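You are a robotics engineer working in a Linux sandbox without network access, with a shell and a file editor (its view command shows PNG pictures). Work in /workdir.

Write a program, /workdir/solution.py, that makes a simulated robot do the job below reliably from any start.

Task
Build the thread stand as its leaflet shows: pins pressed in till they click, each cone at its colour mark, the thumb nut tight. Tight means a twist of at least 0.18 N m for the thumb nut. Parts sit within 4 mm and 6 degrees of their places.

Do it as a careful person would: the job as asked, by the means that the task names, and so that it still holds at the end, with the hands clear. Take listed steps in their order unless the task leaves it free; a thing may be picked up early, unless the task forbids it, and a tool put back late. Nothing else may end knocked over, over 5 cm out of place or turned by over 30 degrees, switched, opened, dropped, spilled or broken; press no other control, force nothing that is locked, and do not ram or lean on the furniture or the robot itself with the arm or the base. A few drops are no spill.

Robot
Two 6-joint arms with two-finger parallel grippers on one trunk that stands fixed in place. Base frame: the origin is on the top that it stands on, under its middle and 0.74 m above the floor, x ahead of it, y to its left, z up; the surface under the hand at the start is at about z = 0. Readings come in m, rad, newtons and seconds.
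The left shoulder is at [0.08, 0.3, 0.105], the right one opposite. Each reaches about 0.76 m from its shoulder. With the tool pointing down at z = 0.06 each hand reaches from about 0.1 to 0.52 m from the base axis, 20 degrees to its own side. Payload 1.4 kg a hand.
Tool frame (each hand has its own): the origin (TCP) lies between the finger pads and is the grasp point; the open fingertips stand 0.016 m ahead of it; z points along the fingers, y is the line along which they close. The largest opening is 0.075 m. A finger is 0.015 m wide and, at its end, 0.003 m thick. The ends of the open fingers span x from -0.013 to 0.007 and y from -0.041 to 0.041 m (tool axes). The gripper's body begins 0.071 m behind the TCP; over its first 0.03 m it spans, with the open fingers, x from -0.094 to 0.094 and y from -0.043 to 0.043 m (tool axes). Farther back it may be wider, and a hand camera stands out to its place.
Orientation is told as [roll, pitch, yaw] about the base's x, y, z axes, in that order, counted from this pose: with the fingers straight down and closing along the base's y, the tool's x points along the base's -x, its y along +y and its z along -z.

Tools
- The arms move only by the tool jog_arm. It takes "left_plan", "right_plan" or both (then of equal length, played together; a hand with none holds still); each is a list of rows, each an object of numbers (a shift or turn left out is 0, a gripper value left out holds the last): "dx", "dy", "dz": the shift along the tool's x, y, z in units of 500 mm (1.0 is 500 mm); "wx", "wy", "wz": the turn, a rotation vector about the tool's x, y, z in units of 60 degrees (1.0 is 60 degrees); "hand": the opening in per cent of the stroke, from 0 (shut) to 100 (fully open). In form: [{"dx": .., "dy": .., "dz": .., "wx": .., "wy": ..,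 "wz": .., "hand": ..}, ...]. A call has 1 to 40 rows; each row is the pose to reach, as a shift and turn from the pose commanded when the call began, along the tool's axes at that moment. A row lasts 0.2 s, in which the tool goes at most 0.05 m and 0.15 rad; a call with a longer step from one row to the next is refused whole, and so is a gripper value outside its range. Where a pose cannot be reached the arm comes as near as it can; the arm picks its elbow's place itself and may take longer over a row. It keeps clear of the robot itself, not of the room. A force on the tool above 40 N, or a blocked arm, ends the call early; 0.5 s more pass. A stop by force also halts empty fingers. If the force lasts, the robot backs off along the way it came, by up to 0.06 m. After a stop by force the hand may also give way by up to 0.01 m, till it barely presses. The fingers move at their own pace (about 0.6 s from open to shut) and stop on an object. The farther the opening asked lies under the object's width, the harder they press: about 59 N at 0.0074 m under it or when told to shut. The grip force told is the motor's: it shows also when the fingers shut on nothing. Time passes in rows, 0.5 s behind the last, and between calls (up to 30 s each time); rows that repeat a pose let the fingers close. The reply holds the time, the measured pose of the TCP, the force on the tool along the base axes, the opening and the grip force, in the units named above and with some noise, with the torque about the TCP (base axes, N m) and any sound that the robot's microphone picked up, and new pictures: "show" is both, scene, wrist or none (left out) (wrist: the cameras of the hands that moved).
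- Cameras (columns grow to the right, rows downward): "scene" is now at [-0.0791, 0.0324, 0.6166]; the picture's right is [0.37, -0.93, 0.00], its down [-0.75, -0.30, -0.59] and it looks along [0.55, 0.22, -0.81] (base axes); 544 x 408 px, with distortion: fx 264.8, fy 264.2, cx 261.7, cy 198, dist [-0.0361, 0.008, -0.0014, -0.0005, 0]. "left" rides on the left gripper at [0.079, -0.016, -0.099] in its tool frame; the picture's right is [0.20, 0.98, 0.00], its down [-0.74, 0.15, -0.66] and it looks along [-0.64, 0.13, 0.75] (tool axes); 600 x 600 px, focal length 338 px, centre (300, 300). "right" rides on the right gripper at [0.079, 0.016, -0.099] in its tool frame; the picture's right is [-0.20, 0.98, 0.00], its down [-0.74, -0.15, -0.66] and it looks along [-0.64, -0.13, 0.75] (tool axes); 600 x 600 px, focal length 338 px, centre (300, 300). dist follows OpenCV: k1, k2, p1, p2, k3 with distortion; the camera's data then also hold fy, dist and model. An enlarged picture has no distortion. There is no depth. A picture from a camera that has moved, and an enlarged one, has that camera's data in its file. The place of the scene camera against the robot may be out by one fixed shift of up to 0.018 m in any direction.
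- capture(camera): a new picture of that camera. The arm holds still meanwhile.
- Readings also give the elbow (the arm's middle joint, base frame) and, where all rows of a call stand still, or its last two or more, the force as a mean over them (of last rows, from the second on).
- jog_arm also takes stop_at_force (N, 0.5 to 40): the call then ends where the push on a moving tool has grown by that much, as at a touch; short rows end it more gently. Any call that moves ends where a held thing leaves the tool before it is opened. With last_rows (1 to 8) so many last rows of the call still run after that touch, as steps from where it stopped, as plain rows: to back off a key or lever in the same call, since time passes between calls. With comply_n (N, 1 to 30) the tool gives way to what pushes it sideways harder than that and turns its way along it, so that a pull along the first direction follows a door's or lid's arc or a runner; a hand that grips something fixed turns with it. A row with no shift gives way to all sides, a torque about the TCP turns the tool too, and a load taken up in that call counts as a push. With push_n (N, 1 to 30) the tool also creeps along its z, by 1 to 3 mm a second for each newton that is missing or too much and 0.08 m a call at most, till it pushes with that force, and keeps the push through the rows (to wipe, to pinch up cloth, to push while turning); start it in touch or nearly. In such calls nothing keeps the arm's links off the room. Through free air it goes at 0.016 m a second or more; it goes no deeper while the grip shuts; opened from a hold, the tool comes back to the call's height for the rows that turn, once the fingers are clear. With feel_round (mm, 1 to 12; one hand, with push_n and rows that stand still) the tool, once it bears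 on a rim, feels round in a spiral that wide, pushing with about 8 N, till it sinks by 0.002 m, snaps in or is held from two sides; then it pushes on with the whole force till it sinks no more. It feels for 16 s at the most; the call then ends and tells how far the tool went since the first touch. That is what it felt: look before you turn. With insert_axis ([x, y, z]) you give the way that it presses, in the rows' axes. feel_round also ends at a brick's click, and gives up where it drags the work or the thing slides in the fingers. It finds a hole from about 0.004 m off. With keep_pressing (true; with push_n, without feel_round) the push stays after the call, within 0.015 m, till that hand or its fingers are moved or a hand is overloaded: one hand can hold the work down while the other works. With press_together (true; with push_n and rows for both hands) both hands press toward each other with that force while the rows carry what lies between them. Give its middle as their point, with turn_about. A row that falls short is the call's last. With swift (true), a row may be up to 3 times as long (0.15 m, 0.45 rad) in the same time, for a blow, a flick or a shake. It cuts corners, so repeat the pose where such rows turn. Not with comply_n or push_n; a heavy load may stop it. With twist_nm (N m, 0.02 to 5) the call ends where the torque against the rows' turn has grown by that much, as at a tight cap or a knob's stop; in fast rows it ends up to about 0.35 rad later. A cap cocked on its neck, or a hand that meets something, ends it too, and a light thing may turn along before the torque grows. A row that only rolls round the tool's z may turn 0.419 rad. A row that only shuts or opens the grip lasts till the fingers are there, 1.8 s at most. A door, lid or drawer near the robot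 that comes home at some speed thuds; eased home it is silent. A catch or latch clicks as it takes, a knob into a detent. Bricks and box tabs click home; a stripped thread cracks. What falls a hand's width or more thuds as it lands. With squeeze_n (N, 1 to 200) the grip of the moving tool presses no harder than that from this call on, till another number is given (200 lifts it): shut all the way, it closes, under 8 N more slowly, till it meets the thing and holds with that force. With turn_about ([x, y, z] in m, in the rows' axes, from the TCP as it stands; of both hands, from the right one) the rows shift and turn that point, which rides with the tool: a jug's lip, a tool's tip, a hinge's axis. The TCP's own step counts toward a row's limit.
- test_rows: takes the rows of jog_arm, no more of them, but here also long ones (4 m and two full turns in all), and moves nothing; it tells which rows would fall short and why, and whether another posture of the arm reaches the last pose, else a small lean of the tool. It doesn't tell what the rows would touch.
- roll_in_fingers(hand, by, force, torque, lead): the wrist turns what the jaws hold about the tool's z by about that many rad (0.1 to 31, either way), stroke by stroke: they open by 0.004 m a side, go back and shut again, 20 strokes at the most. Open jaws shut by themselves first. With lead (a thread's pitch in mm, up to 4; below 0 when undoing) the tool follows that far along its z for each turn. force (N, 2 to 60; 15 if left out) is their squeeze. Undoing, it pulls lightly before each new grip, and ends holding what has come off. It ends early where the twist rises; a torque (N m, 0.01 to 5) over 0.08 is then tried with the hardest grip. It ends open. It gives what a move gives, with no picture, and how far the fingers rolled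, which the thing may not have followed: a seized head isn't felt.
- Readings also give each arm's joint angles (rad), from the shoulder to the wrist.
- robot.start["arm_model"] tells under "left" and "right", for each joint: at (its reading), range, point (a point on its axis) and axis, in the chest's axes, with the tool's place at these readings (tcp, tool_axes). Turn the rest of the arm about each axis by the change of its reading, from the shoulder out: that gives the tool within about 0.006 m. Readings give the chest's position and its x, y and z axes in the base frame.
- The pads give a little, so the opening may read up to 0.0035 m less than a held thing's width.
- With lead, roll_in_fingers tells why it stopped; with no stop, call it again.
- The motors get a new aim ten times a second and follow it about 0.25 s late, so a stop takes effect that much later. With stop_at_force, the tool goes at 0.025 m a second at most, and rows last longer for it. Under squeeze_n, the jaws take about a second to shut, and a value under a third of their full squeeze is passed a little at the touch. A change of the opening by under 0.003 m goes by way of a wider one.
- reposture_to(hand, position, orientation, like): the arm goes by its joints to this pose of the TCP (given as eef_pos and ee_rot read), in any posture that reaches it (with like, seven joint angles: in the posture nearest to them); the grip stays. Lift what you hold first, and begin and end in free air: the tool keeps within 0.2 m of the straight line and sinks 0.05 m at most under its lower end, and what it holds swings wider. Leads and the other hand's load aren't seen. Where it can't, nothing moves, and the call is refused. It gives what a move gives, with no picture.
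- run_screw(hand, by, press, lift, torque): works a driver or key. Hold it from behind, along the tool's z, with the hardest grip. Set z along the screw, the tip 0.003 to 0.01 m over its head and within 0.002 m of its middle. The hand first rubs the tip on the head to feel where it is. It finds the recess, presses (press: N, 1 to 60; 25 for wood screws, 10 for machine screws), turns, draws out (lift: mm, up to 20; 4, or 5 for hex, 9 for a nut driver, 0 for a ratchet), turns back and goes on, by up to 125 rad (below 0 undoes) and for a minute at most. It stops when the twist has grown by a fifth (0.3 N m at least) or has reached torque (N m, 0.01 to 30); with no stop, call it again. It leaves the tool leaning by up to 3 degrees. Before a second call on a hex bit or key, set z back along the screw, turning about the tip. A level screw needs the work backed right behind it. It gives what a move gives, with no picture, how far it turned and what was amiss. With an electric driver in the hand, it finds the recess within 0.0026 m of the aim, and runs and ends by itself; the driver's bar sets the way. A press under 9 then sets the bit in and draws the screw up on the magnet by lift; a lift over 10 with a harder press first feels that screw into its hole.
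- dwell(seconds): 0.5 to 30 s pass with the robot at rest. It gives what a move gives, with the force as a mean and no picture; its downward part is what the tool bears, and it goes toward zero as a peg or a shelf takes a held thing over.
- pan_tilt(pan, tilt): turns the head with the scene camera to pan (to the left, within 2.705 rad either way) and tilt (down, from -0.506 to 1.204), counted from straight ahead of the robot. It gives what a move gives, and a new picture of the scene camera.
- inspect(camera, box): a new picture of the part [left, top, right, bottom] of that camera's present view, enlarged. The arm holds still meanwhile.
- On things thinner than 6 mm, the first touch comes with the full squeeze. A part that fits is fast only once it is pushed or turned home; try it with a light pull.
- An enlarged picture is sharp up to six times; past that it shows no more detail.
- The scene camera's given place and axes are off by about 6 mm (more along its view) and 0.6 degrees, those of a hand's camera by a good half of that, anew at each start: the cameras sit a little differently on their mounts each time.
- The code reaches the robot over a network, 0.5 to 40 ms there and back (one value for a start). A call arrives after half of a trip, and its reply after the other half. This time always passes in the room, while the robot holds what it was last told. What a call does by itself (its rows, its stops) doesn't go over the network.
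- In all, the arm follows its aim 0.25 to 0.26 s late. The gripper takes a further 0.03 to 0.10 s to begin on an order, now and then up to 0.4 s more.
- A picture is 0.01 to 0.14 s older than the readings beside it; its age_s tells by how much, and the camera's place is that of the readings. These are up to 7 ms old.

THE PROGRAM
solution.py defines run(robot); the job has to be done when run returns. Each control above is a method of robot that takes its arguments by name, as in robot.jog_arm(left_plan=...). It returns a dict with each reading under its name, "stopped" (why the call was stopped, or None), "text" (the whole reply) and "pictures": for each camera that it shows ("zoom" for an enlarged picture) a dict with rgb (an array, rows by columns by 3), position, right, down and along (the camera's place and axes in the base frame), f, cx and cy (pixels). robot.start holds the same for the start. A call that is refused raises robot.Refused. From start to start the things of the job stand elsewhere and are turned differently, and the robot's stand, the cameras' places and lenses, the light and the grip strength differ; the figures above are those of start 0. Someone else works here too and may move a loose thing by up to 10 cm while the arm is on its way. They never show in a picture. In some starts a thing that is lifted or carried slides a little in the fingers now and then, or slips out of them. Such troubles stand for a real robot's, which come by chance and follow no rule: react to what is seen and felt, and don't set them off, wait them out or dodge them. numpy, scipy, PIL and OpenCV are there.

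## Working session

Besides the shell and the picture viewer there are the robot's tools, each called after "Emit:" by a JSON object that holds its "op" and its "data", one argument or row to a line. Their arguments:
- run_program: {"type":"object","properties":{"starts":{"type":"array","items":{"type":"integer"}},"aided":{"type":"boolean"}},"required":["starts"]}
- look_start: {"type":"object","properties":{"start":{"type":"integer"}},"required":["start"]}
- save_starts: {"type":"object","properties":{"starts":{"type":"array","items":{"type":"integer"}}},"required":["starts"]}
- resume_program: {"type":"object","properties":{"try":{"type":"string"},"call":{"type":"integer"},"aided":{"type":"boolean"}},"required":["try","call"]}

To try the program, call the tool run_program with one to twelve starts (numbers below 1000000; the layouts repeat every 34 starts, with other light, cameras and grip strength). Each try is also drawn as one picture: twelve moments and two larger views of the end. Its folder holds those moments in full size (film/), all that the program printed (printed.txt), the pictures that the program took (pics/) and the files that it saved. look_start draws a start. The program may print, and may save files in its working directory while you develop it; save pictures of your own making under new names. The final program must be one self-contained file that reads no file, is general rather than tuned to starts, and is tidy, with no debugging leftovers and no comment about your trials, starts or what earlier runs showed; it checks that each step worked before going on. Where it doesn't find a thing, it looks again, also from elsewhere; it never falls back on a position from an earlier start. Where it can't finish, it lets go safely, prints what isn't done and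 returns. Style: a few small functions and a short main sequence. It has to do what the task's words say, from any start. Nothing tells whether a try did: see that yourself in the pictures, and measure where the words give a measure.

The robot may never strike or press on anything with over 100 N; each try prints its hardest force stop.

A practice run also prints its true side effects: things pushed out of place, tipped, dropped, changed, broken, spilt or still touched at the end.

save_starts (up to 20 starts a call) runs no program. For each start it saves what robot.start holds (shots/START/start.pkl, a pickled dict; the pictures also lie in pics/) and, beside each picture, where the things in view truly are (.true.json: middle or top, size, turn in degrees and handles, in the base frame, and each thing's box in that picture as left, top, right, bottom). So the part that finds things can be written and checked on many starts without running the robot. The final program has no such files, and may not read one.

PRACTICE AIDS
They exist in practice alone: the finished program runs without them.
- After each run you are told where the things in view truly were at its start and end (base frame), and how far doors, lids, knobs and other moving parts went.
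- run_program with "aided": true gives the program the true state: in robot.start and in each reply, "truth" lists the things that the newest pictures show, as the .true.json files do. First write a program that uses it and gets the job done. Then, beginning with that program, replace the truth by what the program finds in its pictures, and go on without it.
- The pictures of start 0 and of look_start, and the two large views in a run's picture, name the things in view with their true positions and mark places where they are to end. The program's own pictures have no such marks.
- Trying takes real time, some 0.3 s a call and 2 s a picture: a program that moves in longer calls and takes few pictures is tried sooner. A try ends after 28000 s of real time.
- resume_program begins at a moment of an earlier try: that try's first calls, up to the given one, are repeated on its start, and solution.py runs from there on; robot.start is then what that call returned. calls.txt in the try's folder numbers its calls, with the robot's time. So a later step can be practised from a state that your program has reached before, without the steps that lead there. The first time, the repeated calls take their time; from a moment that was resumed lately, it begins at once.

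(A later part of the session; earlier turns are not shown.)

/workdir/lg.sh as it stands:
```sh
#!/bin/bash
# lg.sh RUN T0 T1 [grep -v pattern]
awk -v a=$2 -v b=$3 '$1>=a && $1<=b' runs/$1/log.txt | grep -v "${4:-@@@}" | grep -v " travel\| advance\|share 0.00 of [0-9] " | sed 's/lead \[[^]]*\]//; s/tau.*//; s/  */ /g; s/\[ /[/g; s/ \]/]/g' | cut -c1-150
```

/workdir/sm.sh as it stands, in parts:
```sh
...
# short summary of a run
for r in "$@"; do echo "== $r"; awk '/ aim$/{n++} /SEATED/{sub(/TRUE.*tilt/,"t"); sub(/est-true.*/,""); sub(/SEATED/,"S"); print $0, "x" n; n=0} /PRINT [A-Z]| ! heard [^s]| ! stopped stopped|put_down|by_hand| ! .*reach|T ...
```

Emit:
{"op": "run_program", "data": {
  "starts": [37,38,44,47,51,52,56,61,55,57,59,49],
  "aided": true
}}

```text
start 37: the program ran to its end; ended at 1640 s after 987 calls; force stops 0; side effects: none; picture: runs/023_start37/film.png
truly, at the start (base frame, m): thread stand base middle [0.434, 0.138, 0.018], turned -92.0 degrees; cone dish middle [0.229, 0.634, 0.007], turned 5.0 degrees; cone holder middle [0.475, -0.126, 0.036], turned 14.0 degrees; yellow thread cone middle [0.485, 0.484, 0.067], turned -46.0 degrees; cone dish middle [0.384, 0.37, 0.019], turned -102.0 degrees; cone holder middle [0.184, -0.19, 0.02], turned 63.0 degrees; green thread cone middle [0.374, 0.654, 0.055], turned 157.0 degrees; cone dish middle [0.211, 0.197, 0.007], turned 160.0 degrees; cone holder middle [0.301, -0.348, 0.02], turned -26.0 degrees; red thread cone middle [0.452, 0.659, 0.055], turned 165.0 degrees; cone dish middle [0.147, 0.396, 0.007], turned -34.0 degrees; cone holder middle [0.501, -0.196, 0.036], turned -80.0 degrees; blue thread cone middle [0.458, 0.392, 0.067], turned 90.0 degrees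; steel mast middle [0.48, -0.255, 0.117], turned -90.0 degrees; thread guide bar middle [0.37, -0.068, 0.028], turned 0.0 degrees; spool pin middle [0.405, -0.12, 0.052], turned 90.0 degrees
truly, at the end (base frame, m): thread stand base middle [0.434, 0.138, 0.018], turned -92.0 degrees; cone dish middle [0.444, 0.19, 0.026], turned -35.0 degrees; cone holder middle [0.443, 0.19, 0.043], turned 46.0 degrees; yellow thread cone middle [0.445, 0.267, 0.078], turned -77.0 degrees; cone dish middle [0.441, 0.085, 0.026], turned -163.0 degrees; cone holder middle [0.446, 0.268, 0.043], turned 143.0 degrees; green thread cone middle [0.443, 0.191, 0.078], turned 77.0 degrees; cone dish middle [0.438, 0.008, 0.026], turned 126.0 degrees; red thread cone middle [0.439, 0.084, 0.078], turned 100.0 degrees; cone dish middle [0.446, 0.267, 0.026], turned -132.0 degrees; cone holder middle [0.437, 0.007, 0.043], turned -33.0 degrees; blue thread cone middle [0.438, 0.008, 0.078], turned 56.0 degrees; steel mast middle [0.442, 0.138, 0.12], turned -93.0 degrees; thread guide bar middle [0.442, 0.138, 0.216], turned 90.0 degrees; spool pin middle [0.446, 0.268, 0.055], turned 149.0 degrees; spool pin middle [0.443, 0.19, 0.055], turned 148.0 degrees
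Trouble with the dish: the fingers don't get round the dish.
Trouble with the dish: the fingers don't get round the dish.
Trouble with the bar: the fingers don't get round the bar.
The thread stand is built.
clock 1640

start 38: the program ran to its end; ended at 1525 s after 905 calls; force stops 0; side effects: none; picture: runs/023_start38/film.png
truly, at the start (base frame, m): thread stand base middle [0.268, 0.16, 0.018], turned -64.0 degrees; cone dish middle [0.278, 0.568, 0.019], turned 90.0 degrees; cone holder middle [0.331, -0.197, 0.036], turned -130.0 degrees; yellow thread cone middle [0.458, 0.48, 0.067], turned 90.0 degrees; cone dish middle [0.097, 0.514, 0.007], turned 75.0 degrees; cone holder middle [0.471, 0.025, 0.02], turned -154.0 degrees; green thread cone middle [0.387, 0.643, 0.055], turned 155.0 degrees; cone dish middle [0.289, 0.464, 0.019], turned 73.0 degrees; cone holder middle [0.456, -0.35, 0.015], turned -166.0 degrees; red thread cone middle [0.472, 0.583, 0.067], turned 81.0 degrees; cone dish middle [0.163, 0.415, 0.007], turned 47.0 degrees; cone holder middle [0.198, -0.214, 0.02], turned 140.0 degrees; blue thread cone middle [0.424, 0.398, 0.067], turned 104.0 degrees; steel mast middle [0.48, -0.255, 0.117], turned -90.0 degrees; thread guide bar middle [0.37, -0.068, 0.028], turned 0.0 degrees; spool pin middle [0.405, -0.12, 0.052], turned 90.0 degrees
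truly, at the end (base frame, m): thread stand base middle [0.268, 0.16, 0.018], turned -64.0 degrees; cone dish middle [0.297, 0.117, 0.026], turned 26.0 degrees; cone holder middle [0.252, 0.211, 0.043], turned -95.0 degrees; yellow thread cone middle [0.218, 0.281, 0.078], turned 83.0 degrees; cone dish middle [0.252, 0.211, 0.026], turned -46.0 degrees; green thread cone middle [0.251, 0.211, 0.078], turned 105.0 degrees; cone dish middle [0.331, 0.047, 0.026], turned -22.0 degrees; cone holder middle [0.331, 0.047, 0.043], turned -97.0 degrees; red thread cone middle [0.297, 0.117, 0.078], turned 25.0 degrees; cone dish middle [0.218, 0.281, 0.026], turned -46.0 degrees; blue thread cone middle [0.33, 0.048, 0.078], turned 53.0 degrees; steel mast middle [0.275, 0.164, 0.12], turned -62.0 degrees; thread guide bar middle [0.275, 0.164, 0.216], turned -66.0 degrees; spool pin middle [0.218, 0.281, 0.055], turned 176.0 degrees; spool pin middle [0.297, 0.116, 0.055], turned 145.0 degrees; spool pin middle [0.331, 0.047, 0.055], turned 146.0 degrees
Trouble with the holder: out of the right arm's reach.
The thread stand is built.
clock 1525

start 44: the program ran to its end; ended at 1521 s after 913 calls; force stops 0; side effects: none; picture: runs/023_start44/film.png
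truly, at the start (base frame, m): thread stand base middle [0.345, 0.117, 0.018], turned -88.0 degrees; cone dish middle [0.33, 0.659, 0.007], turned -93.0 degrees; cone holder middle [0.194, 0.119, 0.02], turned -41.0 degrees; yellow thread cone middle [0.48, 0.48, 0.067], turned 86.0 degrees; cone dish middle [0.319, 0.437, 0.019], turned -29.0 degrees; cone holder middle [0.472, -0.38, 0.02], turned 99.0 degrees; green thread cone middle [0.338, 0.532, 0.067], turned -169.0 degrees; cone dish middle [0.251, 0.528, 0.019], turned -79.0 degrees; cone holder middle [0.268, -0.193, 0.036], turned 125.0 degrees; red thread cone middle [0.422, 0.591, 0.055], turned 109.0 degrees; cone dish middle [0.147, 0.215, 0.007], turned -164.0 degrees; cone holder middle [0.234, 0.056, 0.02], turned 22.0 degrees; blue thread cone middle [0.467, 0.38, 0.067], turned 131.0 degrees; steel mast middle [0.48, -0.305, 0.117], turned -90.0 degrees; thread guide bar middle [0.37, -0.118, 0.028], turned 0.0 degrees; spool pin middle [0.405, -0.17, 0.052], turned 90.0 degrees
truly, at the end (base frame, m): thread stand base middle [0.345, 0.117, 0.018], turned -88.0 degrees; cone dish middle [0.357, -0.012, 0.026], turned -136.0 degrees; cone holder middle [0.349, 0.248, 0.043], turned -15.0 degrees; yellow thread cone middle [0.348, 0.248, 0.078], turned 43.0 degrees; cone dish middle [0.351, 0.169, 0.026], turned 168.0 degrees; cone holder middle [0.356, -0.012, 0.043], turned -177.0 degrees; green thread cone middle [0.35, 0.17, 0.078], turned 130.0 degrees; cone dish middle [0.355, 0.066, 0.026], turned -92.0 degrees; cone holder middle [0.354, 0.066, 0.043], turned 175.0 degrees; red thread cone middle [0.355, 0.066, 0.078], turned 32.0 degrees; cone dish middle [0.349, 0.248, 0.026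], turned -87.0 degrees; cone holder middle [0.351, 0.17, 0.043], turned 54.0 degrees; blue thread cone middle [0.356, -0.012, 0.078], turned 73.0 degrees; steel mast middle [0.353, 0.117, 0.12], turned -89.0 degrees; thread guide bar middle [0.353, 0.117, 0.216], turned 91.0 degrees; spool pin middle [0.349, 0.247, 0.055], turned 136.0 degrees
Trouble with the red cone: the red cone doesn't sit in its place.
The thread stand is built.
clock 1521

start 47: the program ran to its end; ended at 1563 s after 891 calls; force stops 0; side effects: none; picture: runs/023_start47/film.png
truly, at the start (base frame, m): thread stand base middle [0.262, -0.026, 0.018], turned 180.0 degrees; cone holder middle [0.257, -0.559, 0.02], turned -68.0 degrees; yellow thread cone middle [0.474, 0.344, 0.067], turned 39.0 degrees; cone dish middle [0.167, 0.209, 0.007], turned 177.0 degrees; cone holder middle [0.467, -0.569, 0.015], turned -175.0 degrees; green thread cone middle [0.303, 0.49, 0.022], turned 130.0 degrees; cone dish middle [0.278, 0.192, 0.019], turned 90.0 degrees; cone holder middle [0.335, -0.471, 0.036], turned -102.0 degrees; red thread cone middle [0.411, 0.451, 0.055], turned 26.0 degrees; cone dish middle [0.356, 0.216, 0.019], turned 108.0 degrees; cone holder middle [0.167, -0.417, 0.02], turned -85.0 degrees; blue thread cone middle [0.462, 0.161, 0.067], turned -124.0 degrees; steel mast middle [0.48, -0.455, 0.117], turned -90.0 degrees; thread guide bar middle [0.37, -0.268, 0.028], turned 0.0 degrees; spool pin middle [0.405, -0.32, 0.052], turned 90.0 degrees; spool pin middle [0.405, -0.37, 0.052], turned 90.0 degrees
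truly, at the end (base frame, m): thread stand base middle [0.262, -0.026, 0.018], turned 180.0 degrees; cone dish middle [0.133, -0.034, 0.026], turned 48.0 degrees; cone holder middle [0.313, -0.034, 0.043], turned -6.0 degrees; yellow thread cone middle [0.391, -0.033, 0.078], turned -2.0 degrees; cone dish middle [0.209, -0.034, 0.026], turned -167.0 degrees; cone holder middle [0.133, -0.034, 0.043], turned 141.0 degrees; green thread cone middle [0.314, -0.035, 0.078], turned 132.0 degrees; cone dish middle [0.314, -0.034, 0.026], turned 14.0 degrees; cone holder middle [0.391, -0.034, 0.043], turned -62.0 degrees; red thread cone middle [0.21, -0.034, 0.078], turned -63.0 degrees; cone dish middle [0.392, -0.034, 0.026], turned 72.0 degrees; cone holder middle [0.209, -0.034, 0.043], turned 28.0 degrees; blue thread cone middle [0.133, -0.034, 0.078], turned 177.0 degrees; steel mast middle [0.262, -0.033, 0.12], turned 1.0 degrees; thread guide bar middle [0.262, -0.034, 0.216], turned -3.0 degrees; spool pin middle [0.313, -0.034, 0.055], turned 165.0 degrees
Trouble with the holder: no free way for the right arm.
Trouble with the holder: no free way for the right arm.
Trouble with the holder: no free way for the right arm.
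Trouble with the holder: no free way for the right arm.
The thread stand is built.
clock 1563

start 51: the program ran to its end; ended at 1420 s after 828 calls; force stops 0; side effects: none; picture: runs/023_start51/film.png
truly, at the start (base frame, m): thread stand base middle [0.285, 0.062, 0.018], turned 177.0 degrees; cone dish middle [0.182, 0.191, 0.007], turned -108.0 degrees; cone holder middle [0.316, -0.061, 0.02], turned -149.0 degrees; yellow thread cone middle [0.431, 0.38, 0.067], turned 167.0 degrees; cone dish middle [0.221, 0.385, 0.013], turned 70.0 degrees; cone holder middle [0.51, -0.317, 0.036], turned -179.0 degrees; cone dish middle [0.346, 0.19, 0.007], turned 29.0 degrees; cone holder middle [0.354, -0.313, 0.036], turned -173.0 degrees; red thread cone middle [0.494, 0.464, 0.067], turned 24.0 degrees; cone dish middle [0.319, 0.305, 0.019], turned 82.0 degrees; blue thread cone middle [0.457, 0.223, 0.055], turned 152.0 degrees; steel mast middle [0.48, -0.355, 0.117], turned -90.0 degrees; thread guide bar middle [0.37, -0.168, 0.028], turned 0.0 degrees; spool pin middle [0.405, -0.22, 0.052], turned 90.0 degrees; spool pin middle [0.405, -0.27, 0.052], turned 90.0 degrees; spool pin middle [0.405, -0.32, 0.052], turned 90.0 degrees
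truly, at the end (base frame, m): thread stand base middle [0.285, 0.062, 0.018], turned 177.0 degrees; cone dish middle [0.336, 0.051, 0.026], turned -141.0 degrees; cone holder middle [0.414, 0.047, 0.043], turned -145.0 degrees; yellow thread cone middle [0.414, 0.047, 0.078], turned 133.0 degrees; cone dish middle [0.155, 0.062, 0.026], turned -113.0 degrees; cone holder middle [0.155, 0.063, 0.043], turned -140.0 degrees; green thread cone middle [0.334, 0.051, 0.078], turned -107.0 degrees; cone dish middle [0.414, 0.046, 0.026], turned 45.0 degrees; cone holder middle [0.336, 0.051, 0.043], turned -96.0 degrees; red thread cone middle [0.232, 0.058, 0.078], turned -75.0 degrees; cone dish middle [0.233, 0.057, 0.026], turned -9.0 degrees; cone holder middle [0.232, 0.057, 0.043], turned 5.0 degrees; blue thread cone middle [0.155, 0.063, 0.078], turned 94.0 degrees; steel mast middle [0.285, 0.054, 0.12], turned -4.0 degrees; thread guide bar middle [0.285, 0.054, 0.216], turned -1.0 degrees; spool pin middle [0.336, 0.051, 0.055], turned 147.0 degrees
Trouble with the dish: the dish is not where it was.
The thread stand is built.
clock 1420

start 52: the program ran to its end; ended at 1474 s after 836 calls; force stops 0; side effects: none; picture: runs/023_start52/film.png
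truly, at the start (base frame, m): thread stand base middle [0.314, -0.075, 0.018], turned -17.0 degrees; cone dish middle [0.385, 0.232, 0.019], turned -76.0 degrees; cone holder middle [0.266, -0.373, 0.036], turned 159.0 degrees; yellow thread cone middle [0.489, 0.299, 0.067], turned 85.0 degrees; cone dish middle [0.367, 0.456, 0.007], turned 89.0 degrees; green thread cone middle [0.373, 0.35, 0.067], turned 4.0 degrees; cone dish middle [0.446, 0.086, 0.007], turned 32.0 degrees; cone holder middle [0.491, -0.563, 0.015], turned -165.0 degrees; red thread cone middle [0.476, 0.397, 0.067], turned -69.0 degrees; cone dish middle [0.155, 0.192, 0.007], turned 24.0 degrees; cone holder middle [0.406, -0.222, 0.02], turned 166.0 degrees; blue thread cone middle [0.458, 0.192, 0.067], turned 90.0 degrees; steel mast middle [0.48, -0.455, 0.117], turned -90.0 degrees; thread guide bar middle [0.37, -0.268, 0.028], turned 0.0 degrees; spool pin middle [0.405, -0.32, 0.052], turned 90.0 degrees; spool pin middle [0.405, -0.37, 0.052], turned 90.0 degrees
truly, at the end (base frame, m): thread stand base middle [0.314, -0.075, 0.018], turned -17.0 degrees; cone dish middle [0.267, -0.052, 0.026], turned -108.0 degrees; cone holder middle [0.44, -0.104, 0.043], turned -135.0 degrees; yellow thread cone middle [0.191, -0.029, 0.078], turned 11.0 degrees; cone dish middle [0.192, -0.03, 0.026], turned 28.0 degrees; cone holder middle [0.366, -0.083, 0.043], turned 157.0 degrees; green thread cone middle [0.266, -0.052, 0.078], turned -71.0 degrees; cone dish middle [0.441, -0.104, 0.026], turned -19.0 degrees; cone holder middle [0.192, -0.03, 0.043], turned 163.0 degrees; red thread cone middle [0.366, -0.084, 0.078], turned -101.0 degrees; cone dish middle [0.367, -0.082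, 0.026], turned -81.0 degrees; blue thread cone middle [0.441, -0.104, 0.078], turned 63.0 degrees; steel mast middle [0.316, -0.068, 0.12], turned -18.0 degrees; thread guide bar middle [0.316, -0.068, 0.216], turned -17.0 degrees; spool pin middle [0.366, -0.083, 0.055], turned 148.0 degrees; spool pin middle [0.266, -0.053, 0.055], turned 163.0 degrees
The thread stand is built.
clock 1474

start 56: the program ran to its end; ended at 2303 s after 1601 calls; force stops 0; side effects: ts mast is still touched; picture: runs/023_start56/film.png
truly, at the start (base frame, m): thread stand base middle [0.356, -0.25, 0.018], turned -88.0 degrees; cone dish middle [0.376, -0.007, 0.019], turned -113.0 degrees; cone holder middle [0.461, -0.513, 0.036], turned -20.0 degrees; yellow thread cone middle [0.427, 0.093, 0.067], turned -124.0 degrees; cone dish middle [0.219, -0.17, 0.007], turned -78.0 degrees; cone holder middle [0.19, -0.32, 0.02], turned 170.0 degrees; green thread cone middle [0.373, 0.249, 0.055], turned 146.0 degrees; cone dish middle [0.275, 0.165, 0.019], turned -126.0 degrees; cone holder middle [0.337, -0.539, 0.036], turned -40.0 degrees; red thread cone middle [0.549, 0.273, 0.022], turned 173.0 degrees; cone dish middle [0.114, -0.028, 0.007], turned -96.0 degrees; cone holder middle [0.413, -0.748, 0.02], turned 56.0 degrees; blue thread cone middle [0.458, -0.008, 0.067], turned 90.0 degrees; steel mast middle [0.48, -0.655, 0.117], turned -90.0 degrees; thread guide bar middle [0.37, -0.468, 0.028], turned 0.0 degrees; spool pin middle [0.405, -0.52, 0.052], turned 90.0 degrees
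truly, at the end (base frame, m): thread stand base middle [0.356, -0.25, 0.018], turned -88.0 degrees; cone dish middle [0.369, -0.379, 0.026], turned -110.0 degrees; yellow thread cone middle [0.358, -0.119, 0.078], turned -145.0 degrees; cone dish middle [0.362, -0.198, 0.026], turned -137.0 degrees; cone holder middle [0.362, -0.198, 0.043], turned -131.0 degrees; green thread cone middle [0.363, -0.197, 0.078], turned 87.0 degrees; cone dish middle [0.359, -0.12, 0.026], turned 176.0 degrees; cone holder middle [0.358, -0.12, 0.043], turned 40.0 degrees; red thread cone middle [0.366, -0.302, 0.078], turned 78.0 degrees; cone dish middle [0.367, -0.301, 0.026], turned 66.0 degrees; cone holder middle [0.366, -0.302, 0.043], turned 106.0 degrees; blue thread cone middle [0.37, -0.378, 0.078], turned 58.0 degrees; steel mast middle [0.365, -0.252, 0.148], turned -82.0 degrees; thread guide bar middle [0.37, -0.468, 0.028], turned 0.0 degrees; spool pin middle [0.359, -0.12, 0.055], turned 153.0 degrees; spool pin middle [0.369, -0.379, 0.055], turned 122.0 degrees
Trouble with the red cone: the red cone doesn't sit in its place.
Trouble with the mast: the mast doesn't go on.
Trouble with the mast: the mast doesn't go on.
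Trouble with the mast: the mast doesn't go on.
Trouble with the mast: the mast doesn't go on.
too long
clock 2303

start 61: the program ran to its end; ended at 1383 s after 785 calls; force stops 0; side effects: none; picture: runs/023_start61/film.png
truly, at the start (base frame, m): thread stand base middle [0.244, 0.09, 0.018], turned -5.0 degrees; cone dish middle [0.204, 0.613, 0.007], turned 64.0 degrees; cone holder middle [0.254, -0.385, 0.02], turned -44.0 degrees; yellow thread cone middle [0.481, 0.424, 0.067], turned 21.0 degrees; cone dish middle [0.133, 0.463, 0.007], turned -78.0 degrees; cone holder middle [0.2, -0.268, 0.02], turned 9.0 degrees; cone dish middle [0.215, 0.27, 0.007], turned -113.0 degrees; cone holder middle [0.253, -0.061, 0.02], turned -141.0 degrees; cone dish middle [0.357, 0.271, 0.007], turned 11.0 degrees; cone holder middle [0.192, -0.123, 0.02], turned -149.0 degrees; blue thread cone middle [0.458, 0.342, 0.067], turned 90.0 degrees; steel mast middle [0.48, -0.305, 0.117], turned -90.0 degrees; thread guide bar middle [0.37, -0.118, 0.028], turned 0.0 degrees; spool pin middle [0.405, -0.17, 0.052], turned 90.0 degrees; spool pin middle [0.405, -0.22, 0.052], turned 90.0 degrees; spool pin middle [0.405, -0.27, 0.052], turned 90.0 degrees
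truly, at the end (base frame, m): thread stand base middle [0.244, 0.09, 0.018], turned -5.0 degrees; cone dish middle [0.374, 0.087, 0.026], turned -30.0 degrees; cone holder middle [0.192, 0.103, 0.043], turned 61.0 degrees; yellow thread cone middle [0.115, 0.111, 0.078], turned -66.0 degrees; cone dish middle [0.116, 0.11, 0.026], turned 128.0 degrees; cone holder middle [0.116, 0.11, 0.043], turned 144.0 degrees; green thread cone middle [0.191, 0.102, 0.078], turned 117.0 degrees; cone dish middle [0.193, 0.103, 0.026], turned -133.0 degrees; cone holder middle [0.374, 0.087, 0.043], turned -106.0 degrees; red thread cone middle [0.296, 0.095, 0.078], turned 130.0 degrees; cone dish middle [0.296, 0.094, 0.026], turned 38.0 degrees; cone holder middle [0.296, 0.094, 0.043], turned -166.0 degrees; blue thread cone middle [0.373, 0.087, 0.078], turned 63.0 degrees; steel mast middle [0.245, 0.098, 0.12], turned -5.0 degrees; thread guide bar middle [0.245, 0.098, 0.216], turned -7.0 degrees; spool pin middle [0.296, 0.094, 0.055], turned 115.0 degrees
Trouble with the red cone: found no way to take the red cone.
The thread stand is built.
clock 1383

start 55: the program ran to its end; ended at 1508 s after 835 calls; force stops 0; side effects: none; picture: runs/023_start55/film.png
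truly, at the start (base frame, m): thread stand base middle [0.305, 0.052, 0.018], turned -178.0 degrees; cone dish middle [0.274, 0.66, 0.007], turned 109.0 degrees; cone holder middle [0.293, -0.122, 0.036], turned -156.0 degrees; yellow thread cone middle [0.572, 0.459, 0.032], turned -98.0 degrees; cone dish middle [0.228, 0.29, 0.007], turned 75.0 degrees; cone holder middle [0.333, -0.349, 0.02], turned -34.0 degrees; green thread cone middle [0.299, 0.575, 0.067], turned -5.0 degrees; cone dish middle [0.106, 0.531, 0.007], turned -32.0 degrees; cone holder middle [0.516, -0.359, 0.015], turned 24.0 degrees; cone dish middle [0.22, 0.187, 0.007], turned 83.0 degrees; cone holder middle [0.362, -0.272, 0.036], turned 105.0 degrees; blue thread cone middle [0.458, 0.392, 0.067], turned 90.0 degrees; steel mast middle [0.48, -0.255, 0.117], turned -90.0 degrees; thread guide bar middle [0.37, -0.068, 0.028], turned 0.0 degrees; spool pin middle [0.405, -0.12, 0.052], turned 90.0 degrees; spool pin middle [0.405, -0.17, 0.052], turned 90.0 degrees
truly, at the end (base frame, m): thread stand base middle [0.305, 0.052, 0.018], turned -178.0 degrees; cone dish middle [0.175, 0.039, 0.026], turned 81.0 degrees; cone holder middle [0.435, 0.049, 0.043], turned -127.0 degrees; cone dish middle [0.358, 0.046, 0.026], turned 2.0 degrees; green thread cone middle [0.357, 0.046, 0.078], turned -101.0 degrees; cone dish middle [0.254, 0.042, 0.026], turned -165.0 degrees; red thread cone middle [0.253, 0.043, 0.078], turned 92.0 degrees; cone dish middle [0.436, 0.049, 0.026], turned 49.0 degrees; blue thread cone middle [0.175, 0.038, 0.078], turned 49.0 degrees; steel mast middle [0.48, -0.255, 0.117], turned -90.0 degrees; thread guide bar middle [0.37, -0.068, 0.028],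 turned 0.0 degrees; spool pin middle [0.435, 0.049, 0.055], turned 122.0 degrees; fittings board middle [0.37, -0.17, 0.012], turned -90.0 degrees; folded yellow t-shirt middle [0.595, -0.17, 0.651], turned -89.0 degrees
Trouble with the yellow cone: no yellow cone is to be seen.
Trouble with the yellow cone: found no way to take the yellow cone.
Trouble with the yellow cone: stopped in row 8 (left hand): the held thing left the tool.
Trouble with the blue cone: stopped in row 9 (left hand): the held thing left the tool.
Trouble with the blue cone: stopped in row 8 (left hand): the held thing left the tool.
Trouble with the yellow cone: no yellow cone is to be seen.
Trouble with the yellow cone: no yellow cone is to be seen.
Trouble with the yellow cone: no yellow cone is to be seen.
enough
clock 1508

start 57: the program ran to its end; ended at 1805 s after 1207 calls; force stops 0; side effects: ts mast is still touched; picture: runs/023_start57/film.png
truly, at the start (base frame, m): thread stand base middle [0.353, -0.244, 0.018], turned -99.0 degrees; cone dish middle [0.39, 0.252, 0.007], turned -111.0 degrees; cone holder middle [0.196, -0.468, 0.02], turned 97.0 degrees; yellow thread cone middle [0.481, 0.093, 0.067], turned 147.0 degrees; cone dish middle [0.137, 0.001, 0.007], turned -105.0 degrees; cone holder middle [0.258, -0.518, 0.036], turned -81.0 degrees; green thread cone middle [0.368, 0.168, 0.067], turned 90.0 degrees; cone dish middle [0.162, -0.101, 0.007], turned 112.0 degrees; cone holder middle [0.147, -0.667, 0.015], turned -85.0 degrees; red thread cone middle [0.479, 0.233, 0.055], turned -15.0 degrees; cone dish middle [0.207, 0.09, 0.007], turned 98.0 degrees; cone holder middle [0.338, -0.737, 0.02], turned -17.0 degrees; blue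 thread cone middle [0.46, 0.005, 0.067], turned 162.0 degrees; steel mast middle [0.48, -0.655, 0.117], turned -90.0 degrees; thread guide bar middle [0.37, -0.468, 0.028], turned 0.0 degrees; spool pin middle [0.405, -0.52, 0.052], turned 90.0 degrees
truly, at the end (base frame, m): thread stand base middle [0.353, -0.244, 0.018], turned -99.0 degrees; cone dish middle [0.382, -0.117, 0.026], turned -95.0 degrees; cone holder middle [0.352, -0.297, 0.043], turned 119.0 degrees; yellow thread cone middle [0.381, -0.118, 0.078], turned 140.0 degrees; cone dish middle [0.352, -0.297, 0.026], turned 110.0 degrees; cone holder middle [0.368, -0.194, 0.043], turned -6.0 degrees; green thread cone middle [0.367, -0.193, 0.078], turned 51.0 degrees; cone dish middle [0.369, -0.194, 0.026], turned 56.0 degrees; red thread cone middle [0.351, -0.296, 0.078], turned -89.0 degrees; cone dish middle [0.34, -0.373, 0.026], turned 48.0 degrees; cone holder middle [0.382, -0.117, 0.043], turned 66.0 degrees; blue thread cone middle [0.341, -0.373, 0.078], turned 121.0 degrees; steel mast middle [0.362, -0.245, 0.166], turned -95.0 degrees; thread guide bar middle [0.37, -0.468, 0.028], turned 0.0 degrees; spool pin middle [0.382, -0.117, 0.055], turned 141.0 degrees; spool pin middle [0.369, -0.194, 0.055], turned 141.0 degrees
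Trouble with the mast: the mast doesn't go on.
Trouble with the mast: the mast doesn't go on.
Trouble with the mast: the mast doesn't go on.
Trouble with the mast: found no way to bring the mast.
Trouble with the mast: found no way to bring the mast.
Trouble with the mast: found no way to bring the mast.
Trouble with the mast: found no way to bring the mast.
Trouble with the mast: found no way to bring the mast.
enough
clock 1805

start 59: the program ran to its end; ended at 1613 s after 878 calls; force stops 0; side effects: none; picture: runs/023_start59/film.png
truly, at the start (base frame, m): thread stand base middle [0.32, 0.112, 0.018], turned 8.0 degrees; cone dish middle [0.124, 0.529, 0.007], turned -40.0 degrees; cone holder middle [0.315, -0.144, 0.036], turned -144.0 degrees; yellow thread cone middle [0.458, 0.48, 0.067], turned 90.0 degrees; cone holder middle [0.216, -0.009, 0.02], turned 78.0 degrees; green thread cone middle [0.306, 0.689, 0.021], turned 168.0 degrees; cone dish middle [0.423, 0.313, 0.007], turned -8.0 degrees; cone holder middle [0.325, -0.347, 0.015], turned -8.0 degrees; red thread cone middle [0.358, 0.701, 0.022], turned -7.0 degrees; cone dish middle [0.368, 0.392, 0.019], turned 90.0 degrees; cone holder middle [0.476, -0.207, 0.036], turned 2.0 degrees; blue thread cone middle [0.474, 0.399, 0.067], turned 30.0 degrees; steel mast middle [0.48, -0.255, 0.117], turned -90.0 degrees; thread guide bar middle [0.37, -0.068, 0.028], turned 0.0 degrees; spool pin middle [0.405, -0.12, 0.052], turned 90.0 degrees; spool pin middle [0.405, -0.17, 0.052], turned 90.0 degrees
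truly, at the end (base frame, m): thread stand base middle [0.32, 0.112, 0.018], turned 8.0 degrees; cone dish middle [0.448, 0.138, 0.026], turned -154.0 degrees; yellow thread cone middle [0.19, 0.103, 0.078], turned 1.0 degrees; cone dish middle [0.19, 0.102, 0.026], turned 83.0 degrees; cone dish middle [0.268, 0.113, 0.026], turned -54.0 degrees; cone holder middle [0.267, 0.113, 0.043], turned -168.0 degrees; red thread cone middle [0.371, 0.128, 0.078], turned -18.0 degrees; cone dish middle [0.371, 0.127, 0.026], turned 53.0 degrees; blue thread cone middle [0.449, 0.139, 0.078], turned -8.0 degrees; steel mast middle [0.48, -0.255, 0.117], turned -90.0 degrees; thread guide bar middle [0.37, -0.068, 0.028], turned 0.0 degrees; spool pin middle [0.267, 0.113, 0.055], turned 158.0 degrees; thumb nut middle [0.335, 0.488, 0.02], turned 76.0 degrees; folded yellow t-shirt middle [0.595, -0.17, 0.651], turned -89.0 degrees; fittings board middle [0.37, -0.17, 0.012], turned -90.0 degrees; cone board middle [0.37, 0.48, 0.006], turned -90.0 degrees
Trouble with the green cone: no green cone is to be seen.
Trouble with the green cone: no green cone is to be seen.
Trouble with the green cone: no green cone is to be seen.
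Trouble with the green cone: no green cone is to be seen.
Trouble with the green cone: no green cone is to be seen.
Trouble with the green cone: no green cone is to be seen.
Trouble with the green cone: no green cone is to be seen.
Trouble with the green cone: no green cone is to be seen.
enough
clock 1613

start 49: the program ran to its end; ended at 1424 s after 808 calls; force stops 0; side effects: none; picture: runs/023_start49/film.png
truly, at the start (base frame, m): thread stand base middle [0.393, 0.054, 0.018], turned -86.0 degrees; cone dish middle [0.187, 0.346, 0.007], turned 175.0 degrees; cone holder middle [0.454, -0.46, 0.015], turned -165.0 degrees; yellow thread cone middle [0.45, 0.394, 0.067], turned 133.0 degrees; cone dish middle [0.367, 0.307, 0.019], turned 19.0 degrees; cone holder middle [0.277, -0.23, 0.036], turned -88.0 degrees; green thread cone middle [0.368, 0.468, 0.067], turned 90.0 degrees; cone dish middle [0.116, 0.004, 0.007], turned 5.0 degrees; cone holder middle [0.2, -0.369, 0.02], turned 73.0 degrees; red thread cone middle [0.508, 0.549, 0.055], turned -115.0 degrees; cone dish middle [0.176, 0.471, 0.007], turned -156.0 degrees; cone holder middle [0.336, -0.382, 0.036], turned 17.0 degrees; blue thread cone middle [0.458, 0.292, 0.067], turned 90.0 degrees; steel mast middle [0.48, -0.355, 0.117], turned -90.0 degrees; thread guide bar middle [0.37, -0.168, 0.028], turned 0.0 degrees; spool pin middle [0.405, -0.22, 0.052], turned 90.0 degrees
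truly, at the end (base frame, m): thread stand base middle [0.393, 0.054, 0.018], turned -86.0 degrees; cone dish middle [0.392, 0.185, 0.026], turned 45.0 degrees; cone holder middle [0.41, -0.075, 0.043], turned -144.0 degrees; yellow thread cone middle [0.392, 0.186, 0.078], turned 103.0 degrees; cone dish middle [0.404, 0.003, 0.026], turned -37.0 degrees; cone holder middle [0.391, 0.185, 0.043], turned -34.0 degrees; green thread cone middle [0.396, 0.105, 0.078], turned 36.0 degrees; cone dish middle [0.41, -0.075, 0.026], turned -102.0 degrees; cone holder middle [0.404, 0.003, 0.043], turned 49.0 degrees; red thread cone middle [0.405, 0.004, 0.078], turned -133.0 degrees; cone dish middle [0.396, 0.106, 0.026], turned 73.0 degrees; blue thread cone middle [0.409, -0.075, 0.078], turned 47.0 degrees; steel mast middle [0.401, 0.055, 0.12], turned -86.0 degrees; thread guide bar middle [0.401, 0.054, 0.216], turned 93.0 degrees; spool pin middle [0.396, 0.106, 0.055], turned 154.0 degrees; spool pin middle [0.391, 0.185, 0.055], turned 154.0 degrees
Trouble with the dish: the dish has shifted in the fingers.
The thread stand is built.
clock 1424
```

```bash
cd /workdir; cp -r src bak/src_023; for r in 56 57; do t=$(grep -m1 "fit mast" runs/023_start$r/log.txt | awk '{print $1}'); echo $t; ./lg.sh 023_start$r $t $(echo "$t+75" | bc) "approach\|aim\|slide\|push\| base" | sed 's/share //; s/est-true.*//' | cut -c1-100 | awk '/see#/{if(n++>13) next} {print}' | head -30; done
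```

```text
1016.1
971.3bash: bc: command not found
awk: warning: escape sequence `\|' treated as plain `|'
awk: fatal: cannot open file `$1>=a && $1<=b' for reading: No such file or directory
bash: bc: command not found
awk: warning: escape sequence `\|' treated as plain `|'
awk: fatal: cannot open file `$1>=a && $1<=b' for reading: No such file or directory
```

```bash
cd /workdir && ./lg.sh 023_start56 1000 1085 "approach\|aim\|slide\|push\| base\| rack" | sed 's/share //; s/est-true.*//' | cut -c1-100 | awk '/see#/{if(n++>15) next} {print}' | head -40;  ./lg.sh 023_start57 971 1045 "approach\|aim\|slide\|push\|see#" | sed 's/est-true.*//' | head -20
```

```text
1003.1 see#238 right mast 0.84 of 83 d [-0.6 -1.7 -0.1 -1.3 0.3 -4.5]
1004.7 see#239 scene mast 0.89 of 94 d [-0.6 0.5 0.8 0.8 0.1 0.]
1010.1 see#240 right mast 0.86 of 90 d [3. -0.7 -0.9 0.1 -0.2 0.1]
1010.1 see#241 scene mast 0.93 of 73 d [-0. -0. -0. 0. 0. 0.2]
1012.8 grasp right mast
1013.8 shut w 15.7 54.0
1016.1 see#242 right mast 0.70 of 49 d [0.7 1.6 1. 1.8 -0.1 -0.2]
1016.1 see#243 scene mast 0.94 of 90 d [-1. -3.4 -1.3 -1.9 0.6 -0.3]
1016.1 fit mast
1016.1 hover
1022.4 see#244 scene mast 0.89 of 74 d [-0.1 -0.4 -0.1 -0.1 0. -0.]
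1022.4 see#245 right mast 0.92 of 49 d [-0.4 0.8 -1.2 -0.1 0.2 0.2]
1022.4 see#246 scene mast 0.93 of 74 d [1.8 -0.3 -0.3 0.2 -0.2 -1.7]
1022.4 offset [2.2 -7.6 49.] rot [-1.5 -0.2 -0.8] TRUE [359. -251. 170.] tilt 2 yaw -85.0 
1022.4 enter
1027.4 see#247 right mast 0.90 of 49 d [-0.1 -0. 0. -0. 0. 0.1]
1027.4 see#248 scene mast 0.91 of 74 d [-0.4 -0. -0.1 -0. 0. -0.4]
1027.4 see#249 left mast 0.64 of 45 d [0.2 -0.3 0.6 -0.1 0.1 0.]
1027.4 offset [2.5 -8.2 49.2] rot [-1.6 -0.1 -1.6] TRUE [359. -251. 170.] tilt 2 yaw -85.0 
1033.2 see#250 right mast 0.85 of 49 d [-0. 0. -0. -0. 0. 0.]
1033.2 see#251 scene mast 0.96 of 71 d [0.9 -0. -0. -0. -0.1 -0.4]
1033.2 see#252 left mast 0.62 of 48 d [0.2 -0.1 0.3 -0.1 0. -0.]
1033.2 offset [-0.1 -0.3 36.2] rot [-0.3 -0.1 -0.3] TRUE [365. -249. 156.] tilt 0 yaw -84.0 
1042.5 height 24.5
1042.5 see#253 right mast 0.81 of 47 d [0. -0.1 -0.1 0. -0. 0.]
1042.5 offset [0.9 1.7 25.1] rot [0.2 -0.2 -0.3] TRUE [365. -249. 146.] tilt 0 yaw -84.0 
1050.0 offset [-0.8 -4.7 35.8] rot [-0.9 -0.1 -0.2] TRUE [362. -249. 156.] tilt 1 yaw -84.0 
1055.3 offset [-1.4 -1.7 35.6] rot [-0. 0.1 0.] TRUE [363. -248. 155.] tilt 0 yaw -84.0 
1064.2 height 24.9
1064.2 offset [0.3 0.7 25.] rot [0.2 -0.2 -0.2] TRUE [364. -249. 146.] tilt 0 yaw -84.0 
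1071.7 offset [1.8 -2.2 35.9] rot [-0.5 -0.6 -0.3] TRUE [364. -250. 156.] tilt 1 yaw -84.0 
1077.0 offset [-0.5 -1.8 36.4] rot [-0.1 0.1 0.] TRUE [364. -249. 156.] tilt 0 yaw -84.0 
 971.3 fit mast
 971.3 hover
 977.4 offset [5.2 4. 49.4] rot [2.7 -1.5 -2.] TRUE [355. -245. 183.] tilt 1 yaw -101.0 
 977.4 enter
 977.4 watch left mast base
 982.7 offset [4.9 2.3 50.4] rot [1.9 -1.2 -3.] TRUE [355. -245. 183.] tilt 2 yaw -100.0 
 988.9 offset [3. -14.1 43.7] rot [-4.1 -0.3 -0.9] TRUE [354. -245. 165.] tilt 4 yaw -97.0 
 994.4 offset [-3.9 -3. 37.6] rot [-0.1 0.2 0.1] TRUE [359. -241. 157.] tilt 0 yaw -96.0 
1000.0 offset [0.1 0.8 36.5] rot [0.3 0.1 -0.3] TRUE [362. -245. 156.] tilt 0 yaw -96.0 
1008.7 height 25.2
1008.7 offset [0.9 1.6 24.7] rot [-0.1 -0.3 -0.5] TRUE [363. -245. 146.] tilt 1 yaw -96.0 
1016.2 offset [2.1 -2. 36.6] rot [-0.3 -0.5 -0.] TRUE [361. -246. 156.] tilt 2 yaw -96.0 
1021.7 offset [-0.6 -1.3 37.1] rot [-0.1 0.3 -0.4] TRUE [362. -245. 157.] tilt 1 yaw -96.0 
1030.9 height 25.2
1030.9 offset [0.4 0.4 24.7] rot [-1.8 -0.3 -0.2] TRUE [366. -245. 146.] tilt 3 yaw -95.0 
1038.5 offset [0.9 -1.5 36.5] rot [-0.4 -0.4 0.1] TRUE [362. -245. 156.] tilt 1 yaw -95.0 
```

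```bash
cd /workdir && grep "cone\|PRINT\|heard [^s]" runs/023_start55/log.txt | grep "FOUND\|PRINT\|grasp\|put_down\|heard\|SEATED" | sed 's/  */ /g; s/Trouble with the//' | cut -c1-135; grep "green cone" runs/023_start59/log.txt | head -8 | cut -c1-120
```

```text
 35.1 FOUND green cone [302.5 568.6 66.7] tilt 0 TRUE [299. 575. 67.] tilt 0 yaw -5.0 est-true [ 3.5 -6.4 1.7]
 35.1 FOUND red cone [453.3 584.9 65.9] tilt 0 TRUE [451. 593. 67.] tilt 0 yaw -163.0 est-true [ 2.3 -8.1 0.9]
 44.5 FOUND blue cone [460.6 386.8 66. ] tilt 1 TRUE [458. 392. 67.] tilt 0 yaw 90.0 est-true [ 2.6 -5.2 1. ]
 777.6 PRINT  yellow cone: no yellow cone is to be seen.
 793.7 FOUND yellow cone [587.8 466.1 17.4] tilt 82 TRUE [572. 459. 32.] tilt 82 yaw -98.0 est-true [ 17.8 7. -14.3]
 808.9 PRINT  yellow cone: found no way to take the yellow cone.
 834.8 grasp left yellow cone
 839.1 PRINT  yellow cone: stopped in row 8 (left hand): the held thing left the tool.
 944.9 grasp left green cone
 990.4 SEATED green cone [ 0.2 2.7 -0. ] TRUE [357. 46. 78.] tilt 0 yaw -101.0 est-true [-1.5 -0.1 0.2]
1003.6 grasp left red cone
1037.6 SEATED red cone [ 0.9 2.5 -0.1] TRUE [253. 43. 78.] tilt 0 yaw 92.0 est-true [ 0.1 -0.1 0.1]
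1050.9 grasp left blue cone
1060.3 PRINT  blue cone: stopped in row 9 (left hand): the held thing left the tool.
1078.3 FOUND blue cone [450.3 311.6 54. ] tilt 1 TRUE [450. 314. 55.] tilt 0 yaw 76.0 est-true [ 0.3 -2.4 1. ]
1171.3 grasp left blue cone
1177.0 PRINT  blue cone: stopped in row 8 (left hand): the held thing left the tool.
1196.5 FOUND blue cone [435.9 304.1 54. ] tilt 1 TRUE [436. 307. 55.] tilt 0 yaw 79.0 est-true [-0. -2.9 1. ]
1287.1 grasp left blue cone
1317.6 SEATED blue cone [ 0.2 2.2 -0.2] TRUE [175. 38. 78.] tilt 0 yaw 49.0 est-true [-0.3 0.7 -0.1]
1317.6 PRINT  yellow cone: no yellow cone is to be seen.
1412.5 PRINT  yellow cone: no yellow cone is to be seen.
1508.4 PRINT  yellow cone: no yellow cone is to be seen.
 940.4  FAIL in advance no green cone is to be seen
 940.4 PRINT Trouble with the green cone: no green cone is to be seen.
1038.8  FAIL in advance no green cone is to be seen
1038.8 PRINT Trouble with the green cone: no green cone is to be seen.
1111.5  FAIL in advance no green cone is to be seen
1111.5 PRINT Trouble with the green cone: no green cone is to be seen.
1275.6  FAIL in advance no green cone is to be seen
1275.6 PRINT Trouble with the green cone: no green cone is to be seen.
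```

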